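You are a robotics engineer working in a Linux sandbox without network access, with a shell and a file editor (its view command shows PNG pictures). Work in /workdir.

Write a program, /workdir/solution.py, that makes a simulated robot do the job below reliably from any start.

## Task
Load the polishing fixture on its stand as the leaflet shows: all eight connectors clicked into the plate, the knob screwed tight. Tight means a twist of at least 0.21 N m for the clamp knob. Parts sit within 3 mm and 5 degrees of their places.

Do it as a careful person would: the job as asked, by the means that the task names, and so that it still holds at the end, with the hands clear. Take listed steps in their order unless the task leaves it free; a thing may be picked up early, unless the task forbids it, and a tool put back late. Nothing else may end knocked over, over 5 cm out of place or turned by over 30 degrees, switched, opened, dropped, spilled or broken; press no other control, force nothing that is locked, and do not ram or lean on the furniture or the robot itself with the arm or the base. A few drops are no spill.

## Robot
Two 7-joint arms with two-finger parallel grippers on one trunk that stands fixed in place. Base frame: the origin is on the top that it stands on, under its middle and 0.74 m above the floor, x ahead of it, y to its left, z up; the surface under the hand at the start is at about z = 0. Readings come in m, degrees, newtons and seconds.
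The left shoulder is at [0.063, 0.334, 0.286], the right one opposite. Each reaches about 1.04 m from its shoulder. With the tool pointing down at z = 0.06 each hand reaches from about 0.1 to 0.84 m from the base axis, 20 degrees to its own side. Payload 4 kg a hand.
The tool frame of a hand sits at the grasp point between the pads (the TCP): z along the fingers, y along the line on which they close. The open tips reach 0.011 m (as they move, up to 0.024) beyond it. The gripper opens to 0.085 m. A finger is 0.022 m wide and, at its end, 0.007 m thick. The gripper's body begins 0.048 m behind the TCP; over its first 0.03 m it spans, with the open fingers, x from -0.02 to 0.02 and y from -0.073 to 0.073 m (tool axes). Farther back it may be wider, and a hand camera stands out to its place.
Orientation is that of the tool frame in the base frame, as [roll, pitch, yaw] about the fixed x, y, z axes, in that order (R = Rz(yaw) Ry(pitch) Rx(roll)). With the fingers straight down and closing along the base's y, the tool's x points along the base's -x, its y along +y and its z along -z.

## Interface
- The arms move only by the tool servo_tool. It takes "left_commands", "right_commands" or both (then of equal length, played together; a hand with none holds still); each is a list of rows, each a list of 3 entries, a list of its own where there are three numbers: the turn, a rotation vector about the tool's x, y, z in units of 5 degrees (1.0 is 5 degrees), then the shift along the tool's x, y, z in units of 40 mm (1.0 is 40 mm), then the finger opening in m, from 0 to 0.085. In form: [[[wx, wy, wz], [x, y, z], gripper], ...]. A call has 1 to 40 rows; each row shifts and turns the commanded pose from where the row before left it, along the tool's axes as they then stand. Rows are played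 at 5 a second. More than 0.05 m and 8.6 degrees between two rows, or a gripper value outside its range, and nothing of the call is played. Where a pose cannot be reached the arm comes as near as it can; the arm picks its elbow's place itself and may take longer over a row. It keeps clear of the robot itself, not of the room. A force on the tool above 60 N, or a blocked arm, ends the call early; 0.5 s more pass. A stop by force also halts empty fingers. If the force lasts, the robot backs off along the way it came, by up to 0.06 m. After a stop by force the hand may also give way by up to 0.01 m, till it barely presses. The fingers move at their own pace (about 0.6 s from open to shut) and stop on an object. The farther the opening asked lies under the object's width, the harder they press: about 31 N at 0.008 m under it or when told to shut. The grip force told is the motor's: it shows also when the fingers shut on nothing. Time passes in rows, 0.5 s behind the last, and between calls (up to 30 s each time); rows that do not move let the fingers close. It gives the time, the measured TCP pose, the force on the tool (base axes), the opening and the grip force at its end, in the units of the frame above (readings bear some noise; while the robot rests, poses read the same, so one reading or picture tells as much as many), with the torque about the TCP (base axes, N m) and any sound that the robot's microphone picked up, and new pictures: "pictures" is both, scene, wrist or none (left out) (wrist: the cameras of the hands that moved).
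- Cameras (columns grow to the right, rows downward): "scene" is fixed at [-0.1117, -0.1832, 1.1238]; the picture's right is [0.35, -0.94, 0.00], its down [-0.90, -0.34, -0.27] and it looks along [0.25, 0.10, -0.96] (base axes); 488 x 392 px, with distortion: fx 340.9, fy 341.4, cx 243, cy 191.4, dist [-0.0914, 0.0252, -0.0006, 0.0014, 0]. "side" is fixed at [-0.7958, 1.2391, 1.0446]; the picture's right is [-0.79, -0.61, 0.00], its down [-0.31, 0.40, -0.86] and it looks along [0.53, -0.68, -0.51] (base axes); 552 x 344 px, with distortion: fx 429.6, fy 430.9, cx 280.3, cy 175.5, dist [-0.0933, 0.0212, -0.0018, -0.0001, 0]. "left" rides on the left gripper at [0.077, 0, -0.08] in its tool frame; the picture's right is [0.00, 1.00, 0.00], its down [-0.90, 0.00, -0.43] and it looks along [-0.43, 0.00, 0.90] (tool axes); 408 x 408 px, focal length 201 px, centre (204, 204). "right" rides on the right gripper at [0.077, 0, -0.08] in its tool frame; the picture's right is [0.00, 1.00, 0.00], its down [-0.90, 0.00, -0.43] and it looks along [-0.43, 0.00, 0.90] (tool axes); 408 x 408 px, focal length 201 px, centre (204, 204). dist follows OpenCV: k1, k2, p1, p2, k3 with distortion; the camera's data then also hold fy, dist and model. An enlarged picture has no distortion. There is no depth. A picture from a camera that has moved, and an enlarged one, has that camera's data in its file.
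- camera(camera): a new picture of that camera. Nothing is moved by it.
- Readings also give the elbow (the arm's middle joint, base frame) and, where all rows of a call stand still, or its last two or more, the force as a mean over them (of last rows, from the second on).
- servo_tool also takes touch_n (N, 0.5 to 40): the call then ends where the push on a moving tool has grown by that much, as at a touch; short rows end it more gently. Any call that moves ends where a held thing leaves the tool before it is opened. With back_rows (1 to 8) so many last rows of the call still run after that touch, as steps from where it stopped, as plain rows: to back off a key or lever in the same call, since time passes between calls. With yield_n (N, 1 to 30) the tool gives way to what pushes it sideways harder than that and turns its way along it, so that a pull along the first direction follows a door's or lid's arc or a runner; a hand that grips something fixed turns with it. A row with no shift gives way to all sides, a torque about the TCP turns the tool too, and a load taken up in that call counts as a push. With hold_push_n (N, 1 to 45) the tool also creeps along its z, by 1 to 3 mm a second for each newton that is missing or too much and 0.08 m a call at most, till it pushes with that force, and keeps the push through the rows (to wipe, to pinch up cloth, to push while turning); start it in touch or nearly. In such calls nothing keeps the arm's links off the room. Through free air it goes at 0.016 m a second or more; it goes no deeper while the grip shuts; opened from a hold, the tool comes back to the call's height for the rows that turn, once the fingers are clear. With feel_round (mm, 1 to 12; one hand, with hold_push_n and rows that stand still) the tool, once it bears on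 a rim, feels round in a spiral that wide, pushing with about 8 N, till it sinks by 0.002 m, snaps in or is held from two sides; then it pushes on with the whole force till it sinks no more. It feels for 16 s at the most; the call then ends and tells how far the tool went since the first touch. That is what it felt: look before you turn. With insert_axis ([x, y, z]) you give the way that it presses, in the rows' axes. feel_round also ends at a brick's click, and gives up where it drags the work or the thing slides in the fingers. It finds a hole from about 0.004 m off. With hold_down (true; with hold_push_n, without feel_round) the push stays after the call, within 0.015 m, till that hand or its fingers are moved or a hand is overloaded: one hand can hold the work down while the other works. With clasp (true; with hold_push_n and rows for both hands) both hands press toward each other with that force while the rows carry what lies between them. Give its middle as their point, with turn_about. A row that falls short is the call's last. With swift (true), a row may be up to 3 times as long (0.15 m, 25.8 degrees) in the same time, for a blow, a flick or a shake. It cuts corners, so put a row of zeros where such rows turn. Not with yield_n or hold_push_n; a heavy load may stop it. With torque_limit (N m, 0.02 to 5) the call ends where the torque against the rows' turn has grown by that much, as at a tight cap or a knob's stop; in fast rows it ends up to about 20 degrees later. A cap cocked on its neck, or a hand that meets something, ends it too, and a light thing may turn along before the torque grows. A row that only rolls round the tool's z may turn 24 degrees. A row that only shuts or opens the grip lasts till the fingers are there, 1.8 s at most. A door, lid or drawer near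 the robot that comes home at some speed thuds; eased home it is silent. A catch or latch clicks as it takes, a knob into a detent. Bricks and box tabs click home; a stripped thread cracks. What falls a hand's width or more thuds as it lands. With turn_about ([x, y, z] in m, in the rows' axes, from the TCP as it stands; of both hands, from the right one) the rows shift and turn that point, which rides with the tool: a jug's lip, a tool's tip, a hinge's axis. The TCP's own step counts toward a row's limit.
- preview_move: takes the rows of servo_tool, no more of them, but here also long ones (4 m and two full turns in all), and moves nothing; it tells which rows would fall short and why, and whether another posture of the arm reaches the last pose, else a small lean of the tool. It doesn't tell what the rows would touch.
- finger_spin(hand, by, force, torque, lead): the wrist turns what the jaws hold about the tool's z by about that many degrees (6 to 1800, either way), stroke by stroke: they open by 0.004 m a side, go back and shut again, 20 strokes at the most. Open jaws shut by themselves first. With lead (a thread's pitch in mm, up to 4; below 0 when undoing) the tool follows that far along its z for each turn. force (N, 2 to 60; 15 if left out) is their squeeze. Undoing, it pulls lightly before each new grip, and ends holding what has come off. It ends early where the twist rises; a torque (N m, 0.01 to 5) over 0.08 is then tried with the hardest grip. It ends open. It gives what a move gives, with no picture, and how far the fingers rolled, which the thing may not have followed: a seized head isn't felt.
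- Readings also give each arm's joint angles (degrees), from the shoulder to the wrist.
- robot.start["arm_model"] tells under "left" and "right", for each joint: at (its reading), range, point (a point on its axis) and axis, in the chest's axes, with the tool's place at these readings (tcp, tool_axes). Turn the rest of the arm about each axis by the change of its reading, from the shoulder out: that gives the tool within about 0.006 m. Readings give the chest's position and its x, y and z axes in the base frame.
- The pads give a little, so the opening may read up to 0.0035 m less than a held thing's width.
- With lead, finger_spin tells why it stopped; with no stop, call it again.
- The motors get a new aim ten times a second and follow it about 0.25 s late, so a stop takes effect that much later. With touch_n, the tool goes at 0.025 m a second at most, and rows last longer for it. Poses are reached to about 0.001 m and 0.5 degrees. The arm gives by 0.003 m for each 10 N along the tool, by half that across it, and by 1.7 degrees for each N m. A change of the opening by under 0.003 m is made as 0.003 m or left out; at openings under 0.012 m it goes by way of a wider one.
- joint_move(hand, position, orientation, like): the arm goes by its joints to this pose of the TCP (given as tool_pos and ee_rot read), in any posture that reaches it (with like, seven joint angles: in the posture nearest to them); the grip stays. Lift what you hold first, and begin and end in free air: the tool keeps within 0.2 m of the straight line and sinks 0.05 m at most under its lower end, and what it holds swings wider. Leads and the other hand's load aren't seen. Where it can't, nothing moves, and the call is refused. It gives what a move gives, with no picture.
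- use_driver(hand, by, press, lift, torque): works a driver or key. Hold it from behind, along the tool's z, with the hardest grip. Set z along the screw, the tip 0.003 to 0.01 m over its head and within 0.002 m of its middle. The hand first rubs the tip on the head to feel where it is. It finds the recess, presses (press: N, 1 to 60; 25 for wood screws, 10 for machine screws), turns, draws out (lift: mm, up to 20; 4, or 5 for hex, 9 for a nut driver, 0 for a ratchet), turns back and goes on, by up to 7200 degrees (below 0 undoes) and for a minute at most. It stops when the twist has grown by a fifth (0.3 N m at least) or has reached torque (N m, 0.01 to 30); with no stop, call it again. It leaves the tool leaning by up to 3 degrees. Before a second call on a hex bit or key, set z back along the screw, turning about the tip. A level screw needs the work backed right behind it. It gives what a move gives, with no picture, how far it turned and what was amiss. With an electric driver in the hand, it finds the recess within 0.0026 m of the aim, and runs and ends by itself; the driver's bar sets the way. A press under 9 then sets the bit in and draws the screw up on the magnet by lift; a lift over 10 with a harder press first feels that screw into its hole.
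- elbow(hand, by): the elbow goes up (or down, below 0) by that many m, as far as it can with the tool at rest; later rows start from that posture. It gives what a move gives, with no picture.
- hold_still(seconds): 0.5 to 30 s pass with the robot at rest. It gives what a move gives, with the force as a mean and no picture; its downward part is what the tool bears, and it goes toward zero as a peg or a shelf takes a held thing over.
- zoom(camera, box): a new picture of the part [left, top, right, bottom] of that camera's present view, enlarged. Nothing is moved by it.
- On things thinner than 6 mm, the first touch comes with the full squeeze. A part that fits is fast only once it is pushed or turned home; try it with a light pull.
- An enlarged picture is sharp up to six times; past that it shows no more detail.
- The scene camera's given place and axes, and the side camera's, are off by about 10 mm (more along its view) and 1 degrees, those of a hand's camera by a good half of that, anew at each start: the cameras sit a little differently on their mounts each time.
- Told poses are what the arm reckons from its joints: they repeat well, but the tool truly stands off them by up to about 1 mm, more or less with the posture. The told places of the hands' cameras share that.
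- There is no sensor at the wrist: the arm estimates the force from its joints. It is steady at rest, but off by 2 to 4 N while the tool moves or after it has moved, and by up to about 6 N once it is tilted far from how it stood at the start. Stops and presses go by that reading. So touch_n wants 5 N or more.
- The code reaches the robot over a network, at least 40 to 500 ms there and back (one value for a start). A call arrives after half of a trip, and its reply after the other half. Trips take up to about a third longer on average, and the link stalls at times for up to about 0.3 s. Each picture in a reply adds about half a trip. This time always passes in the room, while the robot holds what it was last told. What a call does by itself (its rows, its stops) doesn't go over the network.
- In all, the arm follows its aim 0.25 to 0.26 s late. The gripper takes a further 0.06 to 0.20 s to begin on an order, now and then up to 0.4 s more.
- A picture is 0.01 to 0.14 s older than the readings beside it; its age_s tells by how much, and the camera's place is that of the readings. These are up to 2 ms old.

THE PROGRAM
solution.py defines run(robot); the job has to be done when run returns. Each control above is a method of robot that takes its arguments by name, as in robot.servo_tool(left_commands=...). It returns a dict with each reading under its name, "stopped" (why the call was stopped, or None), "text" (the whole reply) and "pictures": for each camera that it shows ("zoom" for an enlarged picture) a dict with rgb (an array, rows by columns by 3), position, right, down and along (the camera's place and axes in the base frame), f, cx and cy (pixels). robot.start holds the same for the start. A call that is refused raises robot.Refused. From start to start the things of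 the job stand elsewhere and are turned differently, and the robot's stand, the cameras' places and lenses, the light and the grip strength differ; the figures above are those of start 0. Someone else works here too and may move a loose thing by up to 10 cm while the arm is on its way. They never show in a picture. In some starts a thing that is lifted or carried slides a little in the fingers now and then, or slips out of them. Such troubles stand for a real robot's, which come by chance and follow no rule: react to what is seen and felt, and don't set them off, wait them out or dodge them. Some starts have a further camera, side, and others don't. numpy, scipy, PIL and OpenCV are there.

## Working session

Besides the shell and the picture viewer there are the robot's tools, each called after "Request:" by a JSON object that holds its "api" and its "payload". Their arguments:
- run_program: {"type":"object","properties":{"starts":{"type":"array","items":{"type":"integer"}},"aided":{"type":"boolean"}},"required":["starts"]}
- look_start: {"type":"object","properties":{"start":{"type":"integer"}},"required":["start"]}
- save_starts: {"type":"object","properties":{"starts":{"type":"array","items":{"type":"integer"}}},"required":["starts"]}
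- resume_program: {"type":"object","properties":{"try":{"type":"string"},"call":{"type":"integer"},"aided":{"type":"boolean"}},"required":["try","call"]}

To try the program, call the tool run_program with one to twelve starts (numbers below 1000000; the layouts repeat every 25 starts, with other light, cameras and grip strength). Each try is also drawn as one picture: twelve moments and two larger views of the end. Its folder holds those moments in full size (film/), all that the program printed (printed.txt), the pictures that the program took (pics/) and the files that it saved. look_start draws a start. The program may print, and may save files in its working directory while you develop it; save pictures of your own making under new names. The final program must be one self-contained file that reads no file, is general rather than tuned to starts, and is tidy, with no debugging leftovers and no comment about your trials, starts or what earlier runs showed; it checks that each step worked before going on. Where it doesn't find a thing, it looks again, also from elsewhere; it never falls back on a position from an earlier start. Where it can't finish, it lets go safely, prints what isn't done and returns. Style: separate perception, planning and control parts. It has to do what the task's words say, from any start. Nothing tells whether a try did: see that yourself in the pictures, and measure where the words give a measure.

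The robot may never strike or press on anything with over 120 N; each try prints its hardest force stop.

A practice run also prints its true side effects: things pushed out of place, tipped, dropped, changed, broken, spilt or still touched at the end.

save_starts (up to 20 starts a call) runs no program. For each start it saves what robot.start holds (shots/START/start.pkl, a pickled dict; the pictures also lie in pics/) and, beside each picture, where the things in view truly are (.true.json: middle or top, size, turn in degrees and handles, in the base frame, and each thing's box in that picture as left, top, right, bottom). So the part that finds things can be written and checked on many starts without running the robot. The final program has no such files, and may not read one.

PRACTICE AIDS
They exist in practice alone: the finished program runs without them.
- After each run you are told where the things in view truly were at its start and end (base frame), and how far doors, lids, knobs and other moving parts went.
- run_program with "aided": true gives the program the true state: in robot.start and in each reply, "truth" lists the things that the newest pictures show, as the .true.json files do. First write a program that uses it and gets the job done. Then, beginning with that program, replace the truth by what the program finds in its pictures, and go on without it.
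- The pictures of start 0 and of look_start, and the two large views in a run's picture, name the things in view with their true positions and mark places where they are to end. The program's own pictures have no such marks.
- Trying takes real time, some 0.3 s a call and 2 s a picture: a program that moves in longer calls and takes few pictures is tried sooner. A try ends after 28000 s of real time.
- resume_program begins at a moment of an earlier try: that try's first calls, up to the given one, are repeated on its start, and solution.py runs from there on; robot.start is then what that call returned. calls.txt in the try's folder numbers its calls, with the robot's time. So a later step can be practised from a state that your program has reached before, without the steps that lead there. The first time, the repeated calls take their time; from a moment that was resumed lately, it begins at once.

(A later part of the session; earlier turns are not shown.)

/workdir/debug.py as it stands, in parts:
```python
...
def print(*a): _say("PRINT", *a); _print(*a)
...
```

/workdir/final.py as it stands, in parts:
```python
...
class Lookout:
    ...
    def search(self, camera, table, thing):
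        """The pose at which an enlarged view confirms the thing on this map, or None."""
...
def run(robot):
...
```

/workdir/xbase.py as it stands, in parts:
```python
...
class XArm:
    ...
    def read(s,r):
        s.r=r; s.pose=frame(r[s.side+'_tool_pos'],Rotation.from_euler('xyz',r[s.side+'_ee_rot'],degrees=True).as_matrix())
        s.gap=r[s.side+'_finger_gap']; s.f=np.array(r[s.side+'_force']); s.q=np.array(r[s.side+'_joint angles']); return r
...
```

```bash
cd /workdir; sed -n 258,292p runs/045_start6/debug.txt | cut -c1-200; sed -n 445,500p runs/045_start6/debug.txt | cut -c1-200
```

```text
[301 t388] DROP [278.09 -50.22 144.48]
[302 t389]   servo r  [279.2 -50.3 186.9] F[-0.4 -0.6 -0.4] g19.6  ['heard: thud, thud'] 
[303 t390]   servo r  [279.2 -50.3 186.9] F[-0.5 -0.7 -0.4] g0.0   
[303 t390] TRUTH [([0.421, -0.14, 0.004], -165.0, 90)] [([0.163, -0.107], -88.0), ([0.239, -0.193], -84.0)]
[304 t392]   servo r  [279.1 -50.4 186.9] F[-0.5 -0.8 -0.3] g16.8   
[304 t392] PRINT Setback: the connector slipped out.
[305 t394]   joint r  [332.4 -50.3 194.9] F[-1.4 -0.4 -0.3] g16.8 dq1 q[ 45.  18.  -1. 107.   0.  55. -46.]   
[309 t397]   joint r  [ 428.2 -171.9  218.2] F[-3.8  1.7  0. ] g16.8 dq0 q[ 27.  21.  20. 101. -23.  66. -57.]   
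[312 t397]   silh#148,145 mid[ 419.78 -139.13    4.5 ] lean90 dir-76 s0.82/1.00
[312 t397] DRAG right (45, 45, 22, -4) c10 [ 412.99 -112.48    4.5 ] by [-34.64 -20.     0.  ]
[313 t408]   joint r  [493.6  68.4 318.5] F[-2.6  0.6 -0.6] g16.8 dq1 q[ 44.  15.  12. 104. -49.  27. -33.]   
[314 t412]   joint r  [486.    5.9 299.9] F[-0.2  1.   0.6] g16.8 dq2 q[ 62.  15.   4. 117. -99. -36.  18.]   
[315 t414]   joint r  [ 405.  -129.4  171. ] F[2.7 0.8 1.4] g16.8 dq0 q[  63.   27.   -0.  123. -119.  -54.   38.]   
[319 t417]   servo r  [ 405.5 -129.6   79. ] F[1.4 1.4 1.4] g0.0   
[321 t420]   servo r {'touch_n': 9} [ 405.5 -129.3   41.8] F[1.4 2.1 1.4] g0.0   
[322 t422]   servo r {'touch_n': 6} [ 405.5 -129.1   32.4] F[0.1 0.9 3. ] g0.0 TOUCH  
[323 t423]   servo r  [ 405.4 -129.2   32.2] F[0.9 0.9 8.4] g0.0   
[324 t426]   servo r {'touch_n': 18} [ 369.  -149.3   29.3] F[2.9 1.4 0.6] g0.0   
[325 t428]   servo r  [ 369.6 -149.   171.1] F[1.8 0.7 1. ] g0.0   
[325 t428] TRUTH [([0.422, -0.14, 0.004], -166.0, 90)] [([0.239, -0.193], -84.0), ([0.163, -0.107], -88.0)]
[326 t431]   joint r  [ 369.4 -116.4  173.7] F[-0.2  0.1  0.8] g0.0 dq2 q[  48.   23.   -2.  109. -157.  -58.   56.]   
[330 t436]   joint r  [ 546.9 -184.3  294.6] F[-2.   0.9  0. ] g0.0 dq2 q[  -8.   35.  -47.   70. -155.  -84.  114.]   
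[333 t436]   silh#157,154 mid[ 422.02 -138.29    4.5 ] lean90 dir-76 s0.87/0.92
[333 t436] PRINT Setback: no grasp brings the connector on.
[334 t446]   joint r  [ 503.7 -162.9  294.8] F[-0.8  1.   0.9] g0.0 dq2 q[  -7.   30.  -47.   78. -158.  -81.  110.]   
[338 t449]   joint r  [ 608.3 -307.   317.5] F[-1.8  1.  -0.8] g0.0 dq1 q[ -25.   54.  -71.   45. -144. -106.   97.]   
[341 t449]   silh#163,160 mid[ 422.89 -138.94    6.26] lean89 dir-76 s0.81/0.94
[341 t449] PRINT Setback: no grasp brings the connector on.
[342 t461]   joint r  [ 528.  -306.7  317.4] F[-0.8  1.7 -1.3] g0.0 dq1 q[ -37.   44.  -71.   68. -154.  -95.   94.]   
[346 t464]   joint r  [ 486.4 -111.3  273.6] F[-0.6  0.3  0.7] g0.0 dq2 q[  -1.   20.  -47.   99. -146.  -56.  121.]   
[349 t464]   silh#169,166 mid[ 427.26 -162.31   27.5 ] lean0 dir0 s0.00/0.00
[350 t468]   joint r  [359.5 -51.6 173.5] F[-0.4  1.8  0.5] g0.0 dq4 q[   8.   20.  -48.  124. -134.  -32.  120.]   
[353 t468]   silh#172,166 mid[ 422.13 -138.63    4.5 ] lean90 dir-77 s0.71/0.98
[353 t468]   silh#172,169 mid[ 418.26 -130.81   27.5 ] lean0 dir0 s0.00/0.00
[353 t468] PRINT Setback: no grasp brings the connector on.
[577 t827] PLACE connector right (62, 3) c1 [236.37 157.7    0.  ] STAGE
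[578 t830]   joint r  [345.1  97.7 256.5] F[-0.2  0.7 -0.1] g8.0 dq0 q[  33.   39.  -67.   95. -112.  -81.   29.]   
[579 t833]   joint r  [208.1 158.1 169.5] F[1.2 1.2 0.3] g8.0 dq2 q[  80.   58.  -43.   94.  -98. -103.   28.]   
[580 t833]   held#299 connector d[0. 0. 0.] r[-0.  0. -0.] s0.00/0.00 at [232.08 158.25 145.48]
[582 t836]   servo r  [212.4 157.5  38.1] F[1.3 1.2 0.9] g8.0   
[583 t836]   held#300 connector d[0. 0. 0.] r[-0. -0.  0.] s0.00/0.00 at [236.26 157.55  13.96]
[584 t837]   servo r  [212.5 158.3  31. ] F[1.1 1.  0.3] g8.0   
[585 t839]   servo r {'touch_n': 9} [212.6 157.8  23.5] F[2.3 0.9 1.5] g8.0 TOUCH  
[586 t840]   servo r  [212.6 157.8  23.5] F[ 1.9  1.4 -0.2] g16.8   
[587 t842]   servo r  [212.  157.5 169.2] F[1.3 1.5 0.5] g16.8   
[588 t842]   fit#301 connector [235.83 157.88   0.  ] d[-0.54  0.18  0.  ] y179.1 s0.84/1.00
[588 t842] FLIPPED
[588 t842] PICK connector right (0, (0, 0)) c1 [235.83 157.88   0.  ]
[589 t845]   joint r  [166.9 117.5 184.6] F[1.  0.5 0.2] g16.8 dq1 q[  62.   45.  -52.   86. -130.  -88.    4.]   
[590 t847]   joint r  [236.1 158.2 186. ] F[-1.2  0.4 -0.5] g16.8 dq2 q[  45.   42.  -46.   81. -149.  -70.   -5.]   
[592 t847]   fit#303 connector [235.97 159.11   0.  ] d[0.15 1.23 0.  ] y-90.7 s0.36/1.00
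[592 t847] PRINT Setback: the connector isn't seen in its place.
[593 t850]   joint r  [231.7 165.9 273.6] F[ 0.2  0.7 -0.2] g16.8 dq3 q[  69.   45.  -23.   52. -153. -103.   33.]   
[597 t854]   joint r  [367.1  69.5 295.6] F[-0.8  0.6  1.4] g16.8 dq1 q[  28.   34.  -46.   71. -156.  -84.   49.]   
[600 t854]   silh#309,306 mid[236.35 159.53  27.5 ] lean0 dir0 s0.98/1.00
[600 t854] PICK connector right (0, (0, 0)) c2 [235.47 160.34  -1.9 ]
[601 t862]   joint r  [235.5 160.5 185.9] F[-1.3 -0.6  0.4] g16.8 dq2 q[  38.   52.  -68.   80. -132.  -80.  -20.]   
[603 t862]   fit#311 connector [236.05 159.54  -1.9 ] d[ 0.58 -0.8  -0.  ] y-91.3 s0.38/1.00
[603 t862] PRINT Setback: the connector isn't seen in its place.
[604 t864]   joint r  [208.6 113.  194.5] F[-0.5  0.8  0. ] g16.8 dq1 q[  43.   35.  -46.   91. -153.  -65.  -35.]   
[608 t868]   joint r  [315.6  21.  217.9] F[-1.1  1.   0.4] g16.8 dq1 q[  -1.   33.  -71.  107. -149.  -51.    9.]   
[611 t868]   silh#317,314 mid[236.72 158.32  27.5 ] lean0 dir0 s0.79/1.00
[611 t868] PICK connector right (0, (0, 0)) c2 [236.16 159.96  -1.9 ]
[612 t874]   joint r  [236.7 160.1 185.6] F[-1.7  1.1  1.4] g16.8 dq4 q[  36.   69.  -96.   80. -110.  -99.  -28.]   
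[614 t874]   fit#319 connector [235.84 159.48  -1.9 ] d[-0.32 -0.49 -0.  ] y-90.3 s0.44/1.00
[614 t874] PRINT Setback: the connector isn't seen in its place.
[615 t878]   joint r  [209.7 113.4 195.4] F[-1.3  0.   0. ] g16.8 dq1 q[  34.   46.  -69.   90. -136.  -75.  -49.]   
[619 t881]   joint r  [335.2 160.1 172.8] F[-1.8  2.   0. ] g16.8 dq1 q[  30.   65.  -69.   56. -142.  -91.  -81.]   
[622 t881]   silh#325,322 mid[236.89 158.27  27.5 ] lean0 dir0 s0.99/1.00
[622 t881] PICK connector right (0, (0, 0)) c0 [236.56 158.27  -1.9 ]
[623 t886]   joint r  [415.5 263.2 188.4] F[-1.4 -0.3  0. ] g16.8 dq1 q[  38.   57.  -59.   63. -121.  -68.  -67.]   
[624 t889]   joint r  [382.6 463.1 335. ] F[-4.1  2.3 -0.9] g16.8 dq2 q[ 50.  48. -35.  71. -73. -16. -37.]   
[625 t893]   joint r  [183.5 357.5 222.5] F[-4.2  1.5 -0.7] g16.8 dq2 q[ 61.  40. -15.  79. -26.  34.  -4.]   
[626 t895]   joint r  [236.2 158.5 186.4] F[-1.1  0.7 -0.6] g16.8 dq2 q[69. 34. -2. 82.  1. 64. 17.]   
[628 t895]   fit#327 connector [236.57 156.25  -1.9 ] d[ 0.01 -2.02 -0.  ] y-91.0 s0.40/1.00
[628 t895] PRINT Setback: the connector isn't seen in its place.
[629 t898]   joint r  [263.6 205.7 195.1] F[-1.  -0.4 -0.5] g16.8 dq1 q[69. 41. -1. 67.  0. 72. -9.]   
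[633 t901]   joint r  [363.1 185.1 194.4] F[-1.4  0.6 -1. ] g16.8 dq0 q[ 60.  45.   0.  60.  -0.  75. -29.]   
[636 t901]   silh#333,330 mid[ 41.56 -36.73  27.5 ] lean0 dir0 s0.00/0.00
[637 t905]   joint r  [391.3 115.2 318.4] F[-2.6  1.7 -0.3] g16.8 dq1 q[ 46.  37.   1.  54. -15.  93. -75.]   
[640 t905]   silh#336,330 mid[236.51 158.19  29.58] lean0 dir0 s0.90/1.00
[640 t905]   silh#336,333 mid[221.56 164.27  27.5 ] lean0 dir0 s0.00/0.00
[640 t905] PICK connector right (0, (0, 0)) c0 [233.76 159.17  -1.87]
[641 t913]   joint r  [233.8 159.3 186.6] F[-0.7 -0.4  0.7] g16.8 dq0 q[  82.   35.   20.   82.  -13.   65. -150.]   
[643 t913]   fit#338 connector [235.73 158.97  -1.87] d[ 1.97 -0.2  -0.  ] y-91.2 s0.38/1.00
[643 t913] PRINT Setback: the connector isn't seen in its place.
[644 t916]   joint r  [260.6 112.2 195.3] F[-0.9  0.3  0.3] g16.8 dq0 q[  66.   30.    0.   88.   -0.   62. -125.]   
[648 t919]   joint r  [313.9 -65.9 317.5] F[-0.9  1.2 -0.3] g16.8 dq3 q[  38.    2.    3.  105.  -14.   65. -121.]   
[651 t919]   silh#344,341 mid[236.41 158.16  27.5 ] lean0 dir0 s0.71/1.00
[652 t925]   joint r  [177.5 219.4 173.3] F[-1.7  0.3 -0.2] g16.8 dq1 q[ 86.  34.  -1.  89.  23.  48. -71.]   
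[655 t925]   silh#347,341 mid[236.62 157.48  27.5 ] lean0 dir0 s0.95/1.00
```

```bash
cd /workdir; sed -n 379,470p runs/045_start5/debug.txt | cut -c1-200 | grep -v "servo\|joint [lr]"; cat src/d_search.py | sed -n 1,110p
```

```text
[379 t662] DROP [ 249.37 -162.91  144.6 ]
[381 t665] TRUTH [([0.286, -0.19, 0.045], 176.0, 90)] [([0.164, -0.389], -105.0), ([0.28, -0.406], -99.0)]
[382 t667] PRINT Setback: the connector slipped out.
[390 t673]   silh#126,123 mid[ 284.96 -178.56   12.  ] lean90 dir-83 s0.09/0.40
[394 t679]   silh#129,123 mid[ 287.36 -201.69   35.5 ] lean0 dir0 s0.17/0.38
[394 t679]   silh#129,126 mid[ 267.67 -210.09   12.  ] lean90 dir67 s0.20/0.48
[398 t687]   silh#132,123 mid[ 284.7  -190.14   45.31] lean90 dir85 s0.74/0.85
[398 t687]   silh#132,126 mid[ 274.7  -211.23   12.  ] lean90 dir81 s0.27/0.71
[398 t687]   silh#132,129 mid[ 273.58 -217.75   12.  ] lean90 dir-98 s0.28/0.46
[398 t687] PICK connector right (90, (-30, 6)) c0 [ 169.12 -368.53    7.68]
[403 t708]   fit#134 connector holder [ 163.24 -388.52   -0.08] d[-0.41  0.28 -0.08] y75.0 s0.97/1.00
[406 t712]   fit#135 connector holder [ 163.23 -388.75   -0.33] d[-0.   -0.23 -0.33] y75.0 s0.92/1.00
[409 t719] PLACE connector right (90, (-30, 6)) c1 [249.99 -37.45   0.  ] STAGE
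[411 t722]   held#136 connector d[-0.43  0.07  0.25] r[-0.    0.   -0.01] s0.59/0.57 at [250.07 -37.22 146.24]
[414 t725]   held#137 connector d[ 0.01  0.01 -0.  ] r[-0.02  0.   -0.  ] s0.59/0.57 at [250.29 -37.62  13.44]
[419 t733]   fit#138 connector [251.72 -36.51   0.  ] d[1.73 0.94 0.  ] y134.0 s0.48/1.00
[419 t733] FLIPPED
[419 t733] PICK connector left (90, (0, 0)) c1 [251.72 -36.51   0.  ]
[425 t753]   fit#140 connector [250.34 -36.67   0.  ] d[-1.38 -0.16  0.  ] y-136.4 s0.54/1.00
[428 t756]   fit#141 connector [251.29 -36.64   0.  ] d[ 0.95  0.03 -0.  ] y-136.4 s0.52/1.00
[431 t764] PRINT Setback: the connector stood the other way round.
[431 t764] PLACE connector left (90, (0, 0)) c4 [ 235.39 -244.     33.06] 
[433 t767]   held#142 connector d[-0.23  0.11  0.  ] r[ 0.03  0.   -0.01] s0.62/0.49 at [ 235.59 -244.3   145.2 ]
[433 t767]   fit#142 polishing plate [ 254.04 -199.7    30.78] d[-0.7   0.37  0.78] y89.0 s0.91/0.77
[436 t770]   held#143 connector d[ 0.21 -0.08 -0.  ] r[ 0.06 -0.   -0.02] s0.58/0.50 at [ 234.67 -243.7    57.9 ]
[436 t770]   fit#143 polishing plate [ 254.27 -199.62   30.4 ] d[0.24 0.08 0.4 ] y88.9 s0.84/0.49
[445 t785] PRINT Setback: no grasp brings the connector on.
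[453 t800]   silh#150,147 mid[ 274.71 -187.42   12.  ] lean90 dir105 s0.15/0.40
[457 t805]   silh#153,147 mid[ 281.11 -187.76   12.  ] lean90 dir82 s0.13/0.58
[457 t805]   silh#153,150 mid[ 279.17 -178.31   38.85] lean129 dir-129 s0.09/0.50
[461 t813]   silh#156,147 mid[ 284.95 -193.37   60.46] lean51 dir85 s0.24/0.62
[461 t813]   silh#156,150 mid[ 296.91 -233.78   12.  ] lean90 dir7 s0.04/0.27
[461 t813]   silh#156,153 mid[ 288.09 -214.89   12.  ] lean90 dir88 s0.21/0.27
[468 t833]   silh#160,150 mid[ 265.37 -224.74   12.  ] lean90 dir82 s0.23/0.23
[468 t833]   silh#160,153 mid[ 263.57 -208.73   12.  ] lean90 dir92 s0.26/0.35
[468 t833]   silh#160,156 mid[ 285.09 -187.88   47.09] lean89 dir84 s0.39/0.50
[474 t844]   silh#164,153 mid[ 285.3  -189.37   46.06] lean88 dir85 s0.62/0.73
[474 t844]   silh#164,156 mid[ 283.04 -216.78   12.  ] lean90 dir-72 s0.13/0.50
[474 t844]   silh#164,160 mid[ 285.05 -188.36   47.72] lean92 dir-99 s0.37/0.77
[474 t844] PRINT Setback: no grasp brings the connector on.
[482 t863]   silh#170,167 mid[ 284.27 -200.29   35.5 ] lean0 dir0 s0.20/0.75
[486 t868]   silh#173,167 mid[ 285.73 -189.61   43.91] lean90 dir86 s0.48/0.73


def mat_share(view):
    """For each pixel, how much it looks like the bench mat: the greenest wide surface in the picture."""
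    image = cv2.GaussianBlur(view.image, None, 0.7)
    light = image.sum(axis=2) + 1
    tint = image / light[..., None]
    green = (tint @ (-0.6, 1, -0.4)) * (view.free > 0) * (light > 150)
    seeds = green >= np.percentile(green, 90)
    off = np.linalg.norm(tint - np.median(tint[seeds], axis=0), axis=2)
    return np.clip((0.04 - off) / 0.015, 0, 1).astype(np.float32) * (light > 0.42 * np.median(light[seeds]))


class TableMap:
    """A view laid flat on the table: 1 where something lies, -1 on the bare mat, 0 where it isn't shown."""

    def __init__(self, view, centre, reach, cell=2.5 * MM, height=8 * MM):
        steps = np.arange(-reach, reach, cell)
        self.cell, self.slack = cell, (1.5 + 1.2 / view.pixels_per_mm(np.append(centre[:2], 0))) * MM
        self.points = np.stack(np.broadcast_arrays(centre[0] + steps, centre[1] + steps[:, None], height), axis=-1)
        pixels = view.project(self.points)
        self.filled = ((1 - 2 * sample(mat_share(view), pixels)) * view.shows(pixels)).astype(np.float32)

    def stencil(self, length, width, is_round, yaw, band=12 * MM):
        half = int((np.hypot(length, width) / 2 + self.slack + band) / self.cell) + 1
        y, x = np.mgrid[-half:half + 1, -half:half + 1] * self.cell
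        along, across, _ = np.moveaxis(np.stack([x, y, 0 * x], axis=-1) @ turning((0, 0, yaw)), -1, 0)
        if is_round:
            out = np.hypot(x, y) - length / 2
        else:
            out = np.maximum(np.abs(along) - length / 2, np.abs(across) - width / 2)
        inside = np.clip(-out / self.slack, 0, 1) * (out > -band)
        around = np.clip(out / self.slack - 0.3, 0, 1) * (out < self.slack + band)
        return ((inside / inside.sum() - around / around.sum()) / 2).astype(np.float32)

    def guesses(self, kind, count=3, least=0.6):
        """The poses at which the kind's footprint stands out best against the mat."""
        yaws = [0] if kind.is_round else np.arange(0, 180, 6)
        length, width = np.array(kind.size[:2]) * MM
        match = np.array([cv2.filter2D(self.filled, -1, self.stencil(length, width, kind.is_round, yaw),
                                       borderType=cv2.BORDER_CONSTANT) for yaw in yaws])
        best, poses = match.max(axis=0), []
        while len(poses) < count and best.max() > least:
            row, column = np.unravel_index(best.argmax(), best.shape)
            poses.append(upright(*self.points[row, column, :2], 0, yaws[match[:, row, column].argmax()]))
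            best[np.linalg.norm(self.points - self.points[row, column], axis=-1) < max(0.7 * width, 0.04)] = 0
        return poses


def best_yaws(view, kind, pose):
    """The turns of a plate or a guide at which its circle of eight sockets or holes matches the view."""
    shifts = list(itertools.product((-2 * MM, 0, 2 * MM), repeat=2))
    poses = np.array([pose @ upright(x, y, 0, yaw) for yaw in np.arange(0, 45, 3) for x, y in shifts])
    reach = max(1.5, 2 * view.pixels_per_mm(pose[:3, 3]))
    best = poses[edge_support(view, view.brightness(), kind.outline, poses, reach).argmax()]
    return [best @ upright(0, 0, 0, yaw) for yaw in np.arange(0, kind.period, 45)]


def fit_on_table(view, kind, pose, any_yaw=False):
    """Fit a part that stands upright within a few millimetres of the pose."""
    scale = view.pixels_per_mm(pose[:3, 3])
    starts = [pose @ upright(shift * MM, 0) for shift in (0, *kind.echoes)]
    if any_yaw and kind.is_round and kind.period:
        starts = best_yaws(view, kind, pose)
    windows = np.maximum(np.array([5, 3, 1.5, 0.8, 0.5]) * scale, 2)
    spread = (4, 4, 0.7 * (kind.radius > 0.02), 0, 0, 4 if kind.period else 0)
    outline, tolerance = kind.outline or connector_outline(view, pose), max(0.6, kind.rough * scale)
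    fits = [fit_outline([view], outline, start, spread, windows, tolerance=tolerance) for start in starts]
    return max(fits, key=lambda fit: fit.score * fit.seen)


LEANING = [(lean, direction) for lean in (8, 16, 24) for direction in range(0, 360, 45)]
LEDGES = (0, 8, 16, 30, 42)


def askew_guesses(view, kind, near, reach, count=6):
    """Poses near this one at which the rim of a round part shows best.

    It may lean on something, or lie level on a low ledge or at the height of that pose.
    """
    radius, height = kind.profile[1]
    rim, step = Outline(circle_edge((0, 0, height), radius, 28)), (1.5 + radius / 20) * MM
    rests = [frame(kind.radius * np.sin(np.radians(lean)) * UP, turning(lean * heading(direction)))
             for lean, direction in LEANING]
    rests += [frame(ledge * UP) for ledge in (*np.multiply(LEDGES, MM), near[2, 3])]
    spots = np.array(list(itertools.product(np.arange(-reach, reach, step), repeat=2))) + near[:2, 3]
    channels, found = (view.brightness(), 0.4 * mat_share(view)), []
    blur = max(1.5, step / MM * view.pixels_per_mm(near[:3, 3]))
    for rest in rests:
        poses = np.tile(rest, (len(spots), 1, 1))
        poses[:, :2, 3] = spots
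        support = sum(edge_support(view, channel, rim, poses, blur) for channel in channels)
        found += [(support[k], poses[k]) for k in np.argsort(-support)[:2]]
    return [pose for _, pose in sorted(found, key=lambda pair: -pair[0])[:count]]


def fit_askew(view, kind, near, reach):
    """Fit a round part that has come to rest on something, within reach of a pose."""
    scale = view.pixels_per_mm(near[:3, 3])
    windows, tolerance = np.maximum(np.array([5, 4, 3, 1.5, 0.8, 0.5]) * scale, 2), max(0.6, kind.rough * scale)
    rim = Outline(kind.outline.rows[np.hypot(*kind.outline.points[:, :2].T) > 0.95 * kind.radius])
    starts = [near]
    for guess in askew_guesses(view, kind, near, reach):
        guess = fit_outline([view], rim, guess, (4, 4, 4, 3, 3, 0), windows[:3]).pose
        starts += best_yaws(view, kind, guess) if kind.period else [guess]
    spread = (4, 4, 5, 5, 5, 4 if kind.period else 0)
    fits = [fit_outline([view], kind.outline, start, spread, windows, tolerance=tolerance) for start in starts]
    return max(fits, key=lambda fit: fit.score * fit.seen * (fit.pose[2, 3] > -3 * MM))
```

```bash
cd /workdir; cat > t_q.py <<'E'
import re,glob,collections,numpy as np
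rows=[]; sc=[]
for f in sorted(glob.glob('runs/04[0-5]_start*/debug.txt')):
    L=open(f).read().split('\n'); run=f.split('/')[1]
    for i,l in enumerate(L):
        m=re.search(r'fit#\d+ connector \[.*s([\d.]+)/',l)
        if m and run[:3] in('040','041','042'): sc.append(float(m.group(1)))
        if 'PICK' in l or 'PLACE' in l or 'DRAG' in l:
            js=[]
            for j in range(i+1,len(L)):
                m=re.search(r'joint ([lr]) .* q\[(.*?)\]',L[j])
                if not m: break
                js.append((m.group(1),np.array(m.group(2).split(),float)))
            if js:
                side,q=js[-1]; n=sum(s==side for s,_ in js)
                rows.append((run,l.split('] ')[1][:50],side,q,n))
nat=[r for r in rows if r[0][:3] in('040','041','042')]
print(len(nat),len(rows))
for name,R in(('nat',nat),('all',rows)):
  for side in 'lr':
    q=np.array([r[3][0] for r in R if r[2]==side]); print(name,side,np.histogram(q,np.arange(-180,181,20))[0])
print(collections.Counter(r[4] for r in nat)); 
for r in rows:
    if r[4]>=4 or abs(r[3][0])>112: print(r)
print(np.histogram(sc,np.arange(0,1.01,.05))[0])
E
python3 t_q.py | cut -c1-190
```

```text
904 2185
nat l [  0   0   0   0   0   0   1   4   5  13  26  67 169  48   0   2   1   0]
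nat r [  0   0   0   3   2  10   5  24  33  50 104 131 152  43   9   2   0   0]
all l [  0   0   1   0   0   0   4   8  12  32  55 134 337 125  13  11   5   0]
all r [  0   0   1   8   5  21  39  73  95 136 250 309 346 133  19   5   7   1]
Counter({1: 751, 2: 109, 3: 35, 4: 6, 5: 2, 7: 1})
('040_start11', 'PLACE connector left (62, 3) c1 [  68.69 -212.38  ', 'l', array([ 138.,   66.,   46.,   68.,   18.,   79., -114.]), 7)
('040_start11', 'PICK connector left (90, 0) c0 [ 327.08 -160.42   ', 'l', array([141., -16.,  23.,  91., -24., 101., -67.]), 2)
('040_start13', 'PLACE connector right (62, 3) c1 [ 55.26 207.29   ', 'r', array([ 139.,   66.,   45.,   67.,   18.,   81., -114.]), 5)
('040_start13', 'PICK connector right (0, 0) c3 [118.88 -26.47   7.', 'r', array([ 116.,  -29.,  -13.,   73.,   -7.,   71., -104.]), 2)
('040_start6', 'PLACE connector left (62, 3) c0 [160.28 140.43   0', 'l', array([ 134.,   36.,   -3.,  139., -138.,  -67.,    3.]), 3)
('040_start7', 'PICK connector left (62, 3) c1 [ 144.82 -173.32   ', 'l', array([ 97.,  41.,  45.,  84., 139., -76., 129.]), 4)
('040_start7', 'PICK connector left (62, 3) c0 [ 238.59 -458.51   ', 'l', array([ 86.,  54.,  23.,  54., 153., -47.,  17.]), 4)
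('041_start108', 'PICK connector right (0, (15, -6)) c1 [  69.36 -12', 'r', array([ 130.,    7.,   39.,  128.,    2.,   60., -156.]), 1)
('041_start110', 'PICK connector left (90, (-15, 6)) c3 [ 161.86 -32', 'l', array([ 75.,  60.,   1.,  32., -16.,  91., -77.]), 4)
('041_start110', 'PICK connector right (0, (45, -6)) c2 [ 163.86 -37', 'r', array([-117.,   69.,  -97.,  130., -156.,  -78.,  -91.]), 4)
('041_start113', 'PICK connector right (0, (0, 0)) c2 [118.81 -28.93', 'r', array([ 114.,   11.,   41.,  122.,   -9.,   50., -140.]), 1)
('041_start113', 'PICK connector right (0, (0, 0)) c2 [131.72 -69.81', 'r', array([ 114.,    5.,   44.,  128.,   -4.,   48., -141.]), 1)
('042_start118', 'PICK connector left (90, (-15, 6)) c2 [ 177.83 -30', 'l', array([ 73.,  57.,   1.,  39., -15.,  89., -72.]), 4)
('042_start127', 'PICK connector right (0, (45, -6)) c2 [ 222.79 -38', 'r', array([ -63.,   50.,  -67.,  111., -160.,  -90.,  -45.]), 4)
('042_start128', 'PLACE small ring weight right (0, (0, 0)) c0 [254.', 'r', array([ 45.,  20., -18., 108.,   8.,  54., -83.]), 5)
('042_start130', 'PICK connector right (0, (30, -6)) c1 [ 149.35 -45', 'r', array([-117.,   16.,  -44.,  128.,   -5.,   65.,  150.]), 1)
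('043_start1', 'PLACE connector left (62, 3) c1 [  20.3  -188.26  ', 'l', array([ 142.,   65.,   44.,   67.,   17.,   83., -116.]), 4)
('043_start1', 'PICK connector left (0, (-15, 6)) c2 [  20.99 -187', 'l', array([  55.,   44.,  -68.,   98., -124.,  -59.,  -51.]), 4)
('043_start10', 'PLACE connector left (62, 3) c2 [  28.53 -125.9   ', 'l', array([ 158.,   71.,   69.,   83.,   -3.,   75., -102.]), 4)
('043_start10', 'PICK connector left (90, (0, 0)) c0 [  28.09 -125.', 'l', array([ 93.,  27.,  -1.,  95.,   1.,  58., -95.]), 7)
('043_start10', 'PICK connector right (0, (45, -6)) c2 [ 163.61 -37', 'r', array([-117.,   69.,  -97.,  130., -156.,  -77.,  -91.]), 4)
('043_start13', 'PLACE connector left (-35, 3) c0 [184.61 320.02   ', 'l', array([ 30.,  18.,  -0., 128.,  10.,  69.,   9.]), 4)
('043_start13', 'PICK connector left (90, (0, 0)) c4 [107.06  10.99', 'l', array([115.,  13.,  40., 120., -11.,  51., -86.]), 1)
('043_start13', 'PICK connector left (90, (0, 0)) c2 [94.31 50.98  ', 'l', array([120.,   7.,  41., 126.,  -5.,  49., -92.]), 1)
('043_start13', 'PLACE connector left (62, 3) c1 [ -34.22 -157.17  ', 'l', array([ 138.,   62.,   20.,   64.,   31.,   94., -131.]), 3)
('043_start15', 'PLACE connector left (62, 3) c1 [ 127.38 -144.56  ', 'l', array([129., -45.,  -9., 104.,  10.,  43., -90.]), 2)
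('043_start15', 'PLACE connector left (62, 3) c1 [  38.6 -116.6    ', 'l', array([ 137.,   54.,   20.,   85.,   36.,   83., -137.]), 3)
('043_start15', 'PICK connector left (90, (0, 0)) c0 [  39.74 -116.', 'l', array([ 92.,  26.,   0.,  97.,  -0.,  58., -92.]), 4)
('043_start17', 'PICK connector right (0, (30, -6)) c8 [ 106.56 -20', 'r', array([ 119.,   14.,   46.,  130.,   -1.,   69., -160.]), 1)
('043_start5', 'PICK connector right (-70, 22) c3 [ 341.9  -311.63', 'r', array([-26.,  13.,  -1., 124., -23.,  53., 130.]), 4)
('043_start5', 'PICK connector left (0, (-15, 6)) c2 [ 180.95 -327', 'l', array([ 72.,  39.,  17.,  65., 117., -32.,  14.]), 4)
('043_start6', 'PICK connector left (90, (-15, 6)) c0 [ 160.98 -27', 'l', array([ 80.,  50.,  18.,  53., 152., -84., 117.]), 4)
('043_start8', 'PICK connector left (-70, 22) c5 [  90.38 -142.65 ', 'l', array([  88.,   41.,  -23.,   79., -149.,  -79.,   38.]), 4)
('043_start9', 'PLACE connector right (62, 3) c1 [ 92.7  151.54   ', 'r', array([ 143.,   59.,   45.,   85.,   22.,   70., -120.]), 7)
('043_start9', 'PICK connector right (90, (0, 0)) c0 [ 92.56 152.3', 'r', array([ 86.,  30.,   0.,  90.,   0.,  61., -86.]), 6)
('043_start9', 'PLACE connector left (62, 3) c1 [  43.51 -214.15  ', 'l', array([ 139.,   67.,   46.,   64.,   16.,   83., -113.]), 5)
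('043_start9', 'PICK connector left (90, (-15, 6)) c0 [ 157.11 -26', 'l', array([ 75.,  54.,  -1.,  45., -11.,  91., -48.]), 6)
('044_start0', 'PLACE connector left (-35, 3) c0 [ 77.6  123.91   ', 'l', array([129.,  15.,  -3., 133.,  30.,  61.,  26.]), 4)
('044_start1', 'PLACE connector left (62, 3) c1 [  26.7  -137.11  ', 'l', array([ 136.,   56.,   20.,   79.,   35.,   86., -134.]), 4)
('044_start1', 'PICK connector left (0, (0, 0)) c0 [  26.75 -136.7', 'l', array([-140.,  -36.,  -21.,   94.,   62.,  117., -146.]), 3)
('044_start1', 'PICK connector left (0, (0, 0)) c0 [  26.75 -136.7', 'l', array([ 80.,  30., -21.,  92.,  12.,  60., -14.]), 4)
('044_start2', 'PICK connector left (-35, 3) c2 [ 152.93 -147.85  ', 'l', array([147.,  65.,  69.,  93.,  -4.,  58., -93.]), 5)
('044_start2', 'PLACE connector left (-35, 3) c0 [ -27.07 -167.85 ', 'l', array([ 88.,  39.,  17.,  89., -46.,  73., -50.]), 5)
('044_start2', 'PICK connector right (0, (45, -6)) c2 [ 298.53 -41', 'r', array([ -58.,   58.,  -67.,   94., -156., -100.,  -44.]), 4)
('044_start28', 'PLACE connector right (62, 3) c1 [ 81.95 188.9    ', 'r', array([ 140.,   63.,   44.,   75.,   20.,   75., -117.]), 6)
('044_start28', 'PICK connector right (90, (0, 0)) c4 [ 326.09 -210', 'r', array([ 62.,   8.,  43., 125.,  -8.,  49., -11.]), 6)
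('044_start28', 'PLACE connector right (62, 3) c2 [119.82  53.36   ', 'r', array([ 131.,   74.,   68.,   68.,  -11.,  104., -113.]), 7)
('044_start28', 'PICK connector right (90, (0, 0)) c0 [119.75  52.8', 'r', array([ 80.,  19.,  -2., 108.,   1.,  53., -37.]), 9)
('044_start4', 'PICK connector left (90, (0, 0)) c1 [111.6 -16.5  ', 'l', array([114.,  17.,  41., 115., -14.,  53., -72.]), 1)
('044_start7', 'PICK connector right (52, 3) c2 [ 418.75 -649.42  ', 'r', array([-114.,   72.,  -98.,  120., -104.,  -49.,   -8.]), 2)
('044_start7', 'PICK connector right (0, (30, -6)) c3 [ 164.82 -39', 'r', array([-116.,   55., -100.,  131.,   26.,   75.,   96.]), 1)
('045_start13', 'PLACE connector right (62, 3) c1 [ 86.6  204.69   ', 'r', array([ 138.,   64.,   44.,   72.,   20.,   76., -115.]), 5)
('045_start13', 'PICK connector right (90, (-15, 6)) c0 [ 209.83 -1', 'r', array([ 32.,  13., -20., 120.,   3.,  62.,  -9.]), 4)
('045_start13', 'PICK connector right (90, (-15, 6)) c0 [  7.21 205', 'r', array([  89.,   34.,  -22.,   88., -150.,  -56.,  -77.]), 4)
('045_start13', 'PICK connector right (90, (0, 0)) c1 [107.53  11.3', 'r', array([ 65.,  15., -21., 115.,   7.,  51., -72.]), 4)
('045_start15', 'PLACE connector left (62, 3) c1 [  48.56 -205.26  ', 'l', array([ 139.,   65.,   44.,   68.,   19.,   80., -115.]), 4)
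('045_start15', 'PICK connector left (90, (0, 0)) c3 [ 175.89 -250.', 'l', array([ 78.,  44.,  -0.,  63.,   0.,  73., -70.]), 5)
('045_start17', 'PLACE connector right (62, 3) c1 [ 39.12 209.38   ', 'r', array([ 140.,   66.,   45.,   64.,   17.,   83., -114.]), 5)
('045_start17', 'PICK connector right (0, (-15, 6)) c1 [ 38.27 208.', 'r', array([  63.,   36.,  -47.,   94., -142.,  -50.,  -34.]), 14)
('045_start19', 'PICK connector right (-35, 3) c1 [ 92.31 122.4    ', 'r', array([ 144.,   53.,   44.,   92.,   19.,   67., -119.]), 5)
('045_start19', 'PLACE connector right (-35, 3) c0 [ 52.31 202.4   ', 'r', array([160.,  16.,  -6., 102.,  26.,  37., -84.]), 2)
('045_start5', 'PICK connector right (0, (45, -6)) c2 [ 269.28 -46', 'r', array([-107.,   52.,  -69.,  110.,    9.,   72.,  112.]), 4)
('045_start5', 'PICK connector right (0, (30, -6)) c2 [ 146.99 -45', 'r', array([-136.,   58., -100.,  128.,   28.,   76.,   90.]), 3)
('045_start5', 'PICK connector left (0, (-15, 6)) c3 [ 180.28 -327', 'l', array([ 92.,  51.,  38.,  70., 138., -37.,  25.]), 5)
('045_start5', 'PICK connector left (0, (-15, 6)) c5 [ 180.28 -327', 'l', array([ 54.,  70., -69.,  63., -59., -78.,  -2.]), 4)
('045_start6', 'PICK connector right (0, (0, 0)) c0 [236.56 158.27', 'r', array([69., 34., -2., 82.,  1., 64., 17.]), 4)
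('045_start8', 'PICK connector right (0, (15, -6)) c1 [  70.84 -12', 'r', array([ 130.,    7.,   40.,  128.,    2.,   60., -155.]), 1)
('045_start8', 'PLACE connector left (52, 3) c2 [ -12.8  -164.75  ', 'l', array([153.,  68.,  68.,  72.,  -9.,  81., -99.]), 4)
('045_start8', 'PICK connector left (90, (0, 0)) c1 [ -13.36 -164.', 'l', array([99., 32.,  1., 86., -1., 62., -8.]), 5)
('045_start9', 'PLACE connector right (120, 3) c1 [  22.28 -114.38', 'r', array([ 144.,   14.,   16.,  130.,   23.,   58., -145.]), 2)
('045_start9', 'PLACE connector right (52, 3) c2 [  34.87 -117.45 ', 'r', array([ 158.,   32.,   19.,  122.,   23.,   70., -154.]), 3)
('045_start9', 'PICK connector right (0, (0, 0)) c1 [ 337.03 -163.', 'r', array([ 158.,  -11.,   -6.,  111.,   48.,   66., -156.]), 2)
('045_start9', 'PLACE connector left (62, 3) c1 [  29.2  -141.99  ', 'l', array([ 136.,   56.,   20.,   78.,   35.,   85., -134.]), 4)
('045_start9', 'PICK connector left (0, (0, 0)) c0 [  29.1  -142.7', 'l', array([ 93.,  29.,  -1.,  92.,   1.,  60., -94.]), 6)
[ 7  0  1  0  0  1  0  3  6 19 27 36 19 37 12 15 39  0  1  0]
```

```bash
cd /workdir; python3 lv.py 045_start6 144 145 147 148 150 152 157 172 -c 4 -n; grep -n "WORLD" runs/045_start6/debug.txt | cut -c1-700; cat p8.py | head -30
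```

```text
14:[19 t0] WORLD [('stand', [0.255, 0.0], 90), ('boot guide', [0.246, 0.357], 30), ('clamp knob', [0.361, 0.319], 0), ('connector holder', [0.239, -0.193], 96), ('large ring weight', [0.208, -0.377], 0), ('small ring weight', [0.363, -0.375], 0), ('connector holder', [0.163, -0.107], 92), ('polishing plate', [0.13, 0.156], 132), ('leaflet', [0.501, -0.012], -79), ('connector', [0.246, -0.256], 96), ('connector', [0.241, -0.214], 96), ('connector', [0.237, -0.172], 96), ('connector', [0.232, -0.13], 96), ('connector', [0.165, -0.17], 92), ('connector', [0.164, -0.128], 92), ('connector', [0.162, -0.086], 92), ('connector', [0.161, -0.044], 92)] LOST []
# planned recovery of connectors that lie near the holders
from p2 import *
rng=np.random.default_rng(5); res=[]
def chain(P,c,arms):
    out=[]
    for k in range(6):
        if any(P.picks(arm,[c],FALLEN_GRASPS) for arm in arms): return True,out
        t0=time.time(); d=P.dragging(c,None)
        if not d: return any(P.picks(arm,[c],FREEING_GRASPS) for arm in arms),out+['end']
        out.append((d.pick.grasp.way,round(apart(d.place.target.pose,c.pose)*1e3),f"{time.time()-t0:.0f}s")); c.put(d.place.target.pose)
    return False,out
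if sys.argv[1]=='c':
    from p6 import case
    for s,mid,ang in ((7,(.3466,-.4277),-91),(18,(.1231,-.3815),7),(18,(.2358,-.2784),74)):
        P,W,c,arms=case(s,mid,ang,1); print(s,chain(P,c,arms))
    sys.exit()
for s in eval(sys.argv[1]):
    st,W,K=build(s); arms=[A(sd,K[sd],REST) for sd in K]; P=Planner(W,arms); S,PL=W.one(STAND),W.one(PLATE)
    for a in arms: a.gap=.017
    PL.put(S.pose@upright(0,0,.03),S)
    B=inverse(bench_frame(S.pose,W.one(LEAFLET).pose)); far=lambda t:-(B@t.pose)[1,3]
    socks=sorted([Thing(CONNECTOR,frame((sp+3*UP)*MM),PL) for sp in SOCKET_SPOTS],key=far)
    for H,sk in zip(sorted(W.all(HOLDER),key=far),(socks[:4],socks[4:])):
        cons=W.on(H)
        for c in cons: c.put(sk[cons.index(c)].pose,PL)
        c=cons[-1]; keep=c.place
        for rep in range(6):
            T=H if rep<5 else S; L,Wd=np.array(T.kind.size[:2])/2
            for _ in range(5000):
                pose=T.pose@upright(*(rng.uniform(-1,1,2)*(L+60,Wd+60)*MM),0,rng.random()*360 if rng.random()<.7 else rng.normal(0,12)+180*rng.integers(2))@LYING
```

View /workdir/v/a.png

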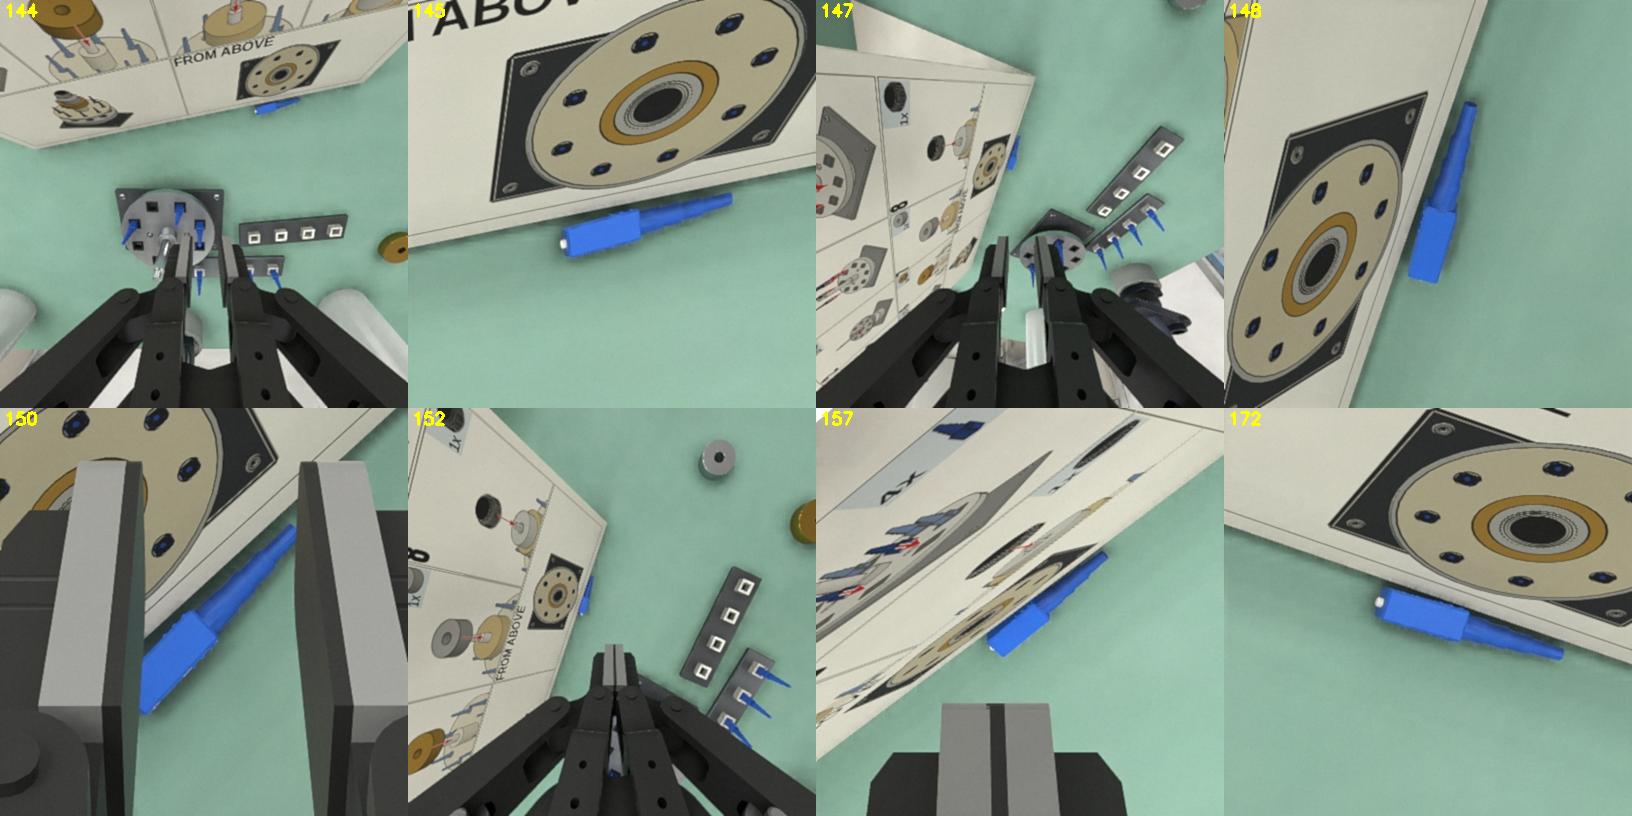

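```bash
cd /workdir; cat p2.py | head -40; sed -n 1,30p p6.py; cat p9.py | head -30
```

```text
from p1 import *
class A:
    def __init__(s,side,k,q): s.side,s.kinematics,s.joints,s.gap,s.shunned=side,k,np.array(q),.085,[]
    @property
    def pose(s): return s.kinematics.forward(s.joints[None])[0][0]
def at_bottom(arm,stance):
    q=arm.kinematics.postures((stance.target.pose@stance.grasp.pose)[None])[0]
    return q[np.nanargmin(np.abs(q-stance.joints).max(axis=1))]
def sim(s,verbose=True):
    st,W,K=build(s); arms=[A(sd,K[sd],st[sd+'_joint angles']) for sd in K]; P=Planner(W,arms); busy=None; line=''; T=0; t00=time.time()
    S,PL=W.one(STAND),W.one(PLATE); out=[]; n=[0,0,0]; helps=[]
    def go(arm,q):
        nonlocal T
        t0=time.time(); p=P.path(arm,q)
        if p is None: arm.joints=q; return 'NOPATH'
        d=sum(travel_time(a,b)+.7 for a,b in zip([arm.joints]+p,p)); T+=d; arm.joints=q
        return f"{len(p)}:{d:.0f}"+(f"({time.time()-t0:.0f}s)" if time.time()-t0>1 else '')
    def move(things,seats):
        nonlocal busy
        while seats:
            t0=time.time(); t=P.next_transfer(things,seats,busy); dt=time.time()-t0
            if not t: out.append(f"{things[0].kind.name[:5]} NONE"); th=things.pop(); g=seats.pop(); th.put(g.pose,g.carrier); continue
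            arm=t.arm; th=t.pick.target; r=''; seat=t.place.target; o=P.other(arm)
            if arm is not busy:
                r='park '+go(o,REST.copy())+' '; busy=arm; n[1]+=1
            arm.gap=t.pick.grasp.opening; r+=go(arm,t.pick.joints); th.place,th.carrier=inverse(t.pick.grasp.pose),arm; arm.gap=t.pick.grasp.width
            r+=' '+go(arm,t.place.joints); n[2]+=t.pick.grasp.cost!=0
            th.put(seat.pose,seat.carrier)
            if seat in seats: seats.remove(seat); things.remove(th)
            else: r+=f' STAGE {seat.pose[:2,3]}'; n[0]+=1
            out.append(f"{th.kind.name[:5]} {arm.side[0]} {t.pick.grasp.way} c{t.pick.cost:.0f}+{t.place.cost:.0f}={t.cost:.0f} [{dt:.1f}s] {r}")
    move([PL],[Thing(PLATE,upright(0,0,.03),S)])
    B=inverse(bench_frame(S.pose,W.one(LEAFLET).pose)); far=lambda t:-(B@t.pose)[1,3]
    socks=sorted([Thing(CONNECTOR,frame((sp+3*UP)*MM),PL) for sp in SOCKET_SPOTS],key=far)
    for H,gs in zip(sorted(W.all(HOLDER),key=far),(socks[:4],socks[4:])): move(W.on(H),gs)
    for k,z in((GUIDE,28),(LARGE_RING,56.5),(SMALL_RING,70.5),(KNOB,92)): move([W.one(k)],[Thing(k,upright(0,0,z*MM),PL)])
    print('==',s,S.pose[:2,3],'travel',round(T),'cpu',round(time.time()-t00),'stage/switch/tilted',n,'helps',*helps,*['\n  '+o for o in out if verbose or 'NOP' in o or 'NONE' in o],flush=True)
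if __name__=='__main__':
    for s in eval(sys.argv[1]): sim(s,len(sys.argv)>2)
from p2 import *
def case(s,mid,ang,empty):
    st,W,K=build(s); arms=[A(sd,K[sd],REST) for sd in K]; P=Planner(W,arms); S,PL=W.one(STAND),W.one(PLATE)
    PL.put(S.pose@upright(0,0,.03),S)
    H=min(W.all(HOLDER),key=lambda h:apart(h.pose,upright(*mid))); cons=W.on(H); c=cons[0]
    for o in cons[1:]: W.things.remove(o)
    c.put(upright(*mid,0,ang+180)@LYING); return P,W,c,arms
if __name__=='__main__':
  for s,mid,ang in ((7,(.3466,-.4277),-91),(18,(.1231,-.3815),7)):
    P,W,c,arms=case(s,mid,ang,1); print(s,c.pose[:3,3],c.pose[:3,2],W.one(LEAFLET).pose[:2,3],yaw_of(W.one(LEAFLET).pose))
    for a in arms: print(a.side,sorted({p.grasp.way for p in P.picks(a,[c],presses(c))}))
    ob=P.obstacles([c])
    for ang in range(0,360,15):
        poses=np.array([shifted(c.pose,x*heading(ang)) for x in np.arange(0,.081,.01)]); r=load_room(poses,CONNECTOR,ob,-FAR)*1e3
        if r[:4].min()>min(r[0],0)-1: print(ang,r.round())
    print(P.dragging(c,None) is not None)
from p2 import *
st,W,K=build(4); arms=[A(sd,K[sd],REST) for sd in K]; P=Planner(W,arms); S,PL=W.one(STAND),W.one(PLATE)
PL.put(S.pose@upright(0,0,.03),S)
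H=min(W.all(HOLDER),key=lambda h:apart(h.pose,upright(.214,-.153))); cons=sorted(W.on(H),key=lambda c:apart(c.pose,upright(.221,-.173)))
for o in cons[2:]: W.things.remove(o)
cons[1].put(upright(.2064,-.1618,.008,-70))
B=inverse(bench_frame(S.pose,W.one(LEAFLET).pose)); socks=sorted([Thing(CONNECTOR,frame((sp+3*UP)*MM),PL) for sp in SOCKET_SPOTS],key=lambda t:-(B@t.pose)[1,3])
t=P.next_transfer(cons[:2],socks[:2],None); print(t and (t.arm.side,t.pick.grasp.way,t.pick.target.pose[:3,3],t.cost))
gs=GRIPS[CONNECTOR].grasps(180)
for c in cons[:2]:
    ob=P.obstacles([c]); print(c.pose[:3,3], sorted({p.grasp.way for a in arms for p in P.picks(a,[c],gs)}))
    print([(g.way,round(min(hand_room(np.array([shifted(c.pose@g.pose,h*UP) for h in (0,.01,.02,.04)]),g.opening,ob))*1e3,1)) for g in gs if g.way[1][0]==0])
```

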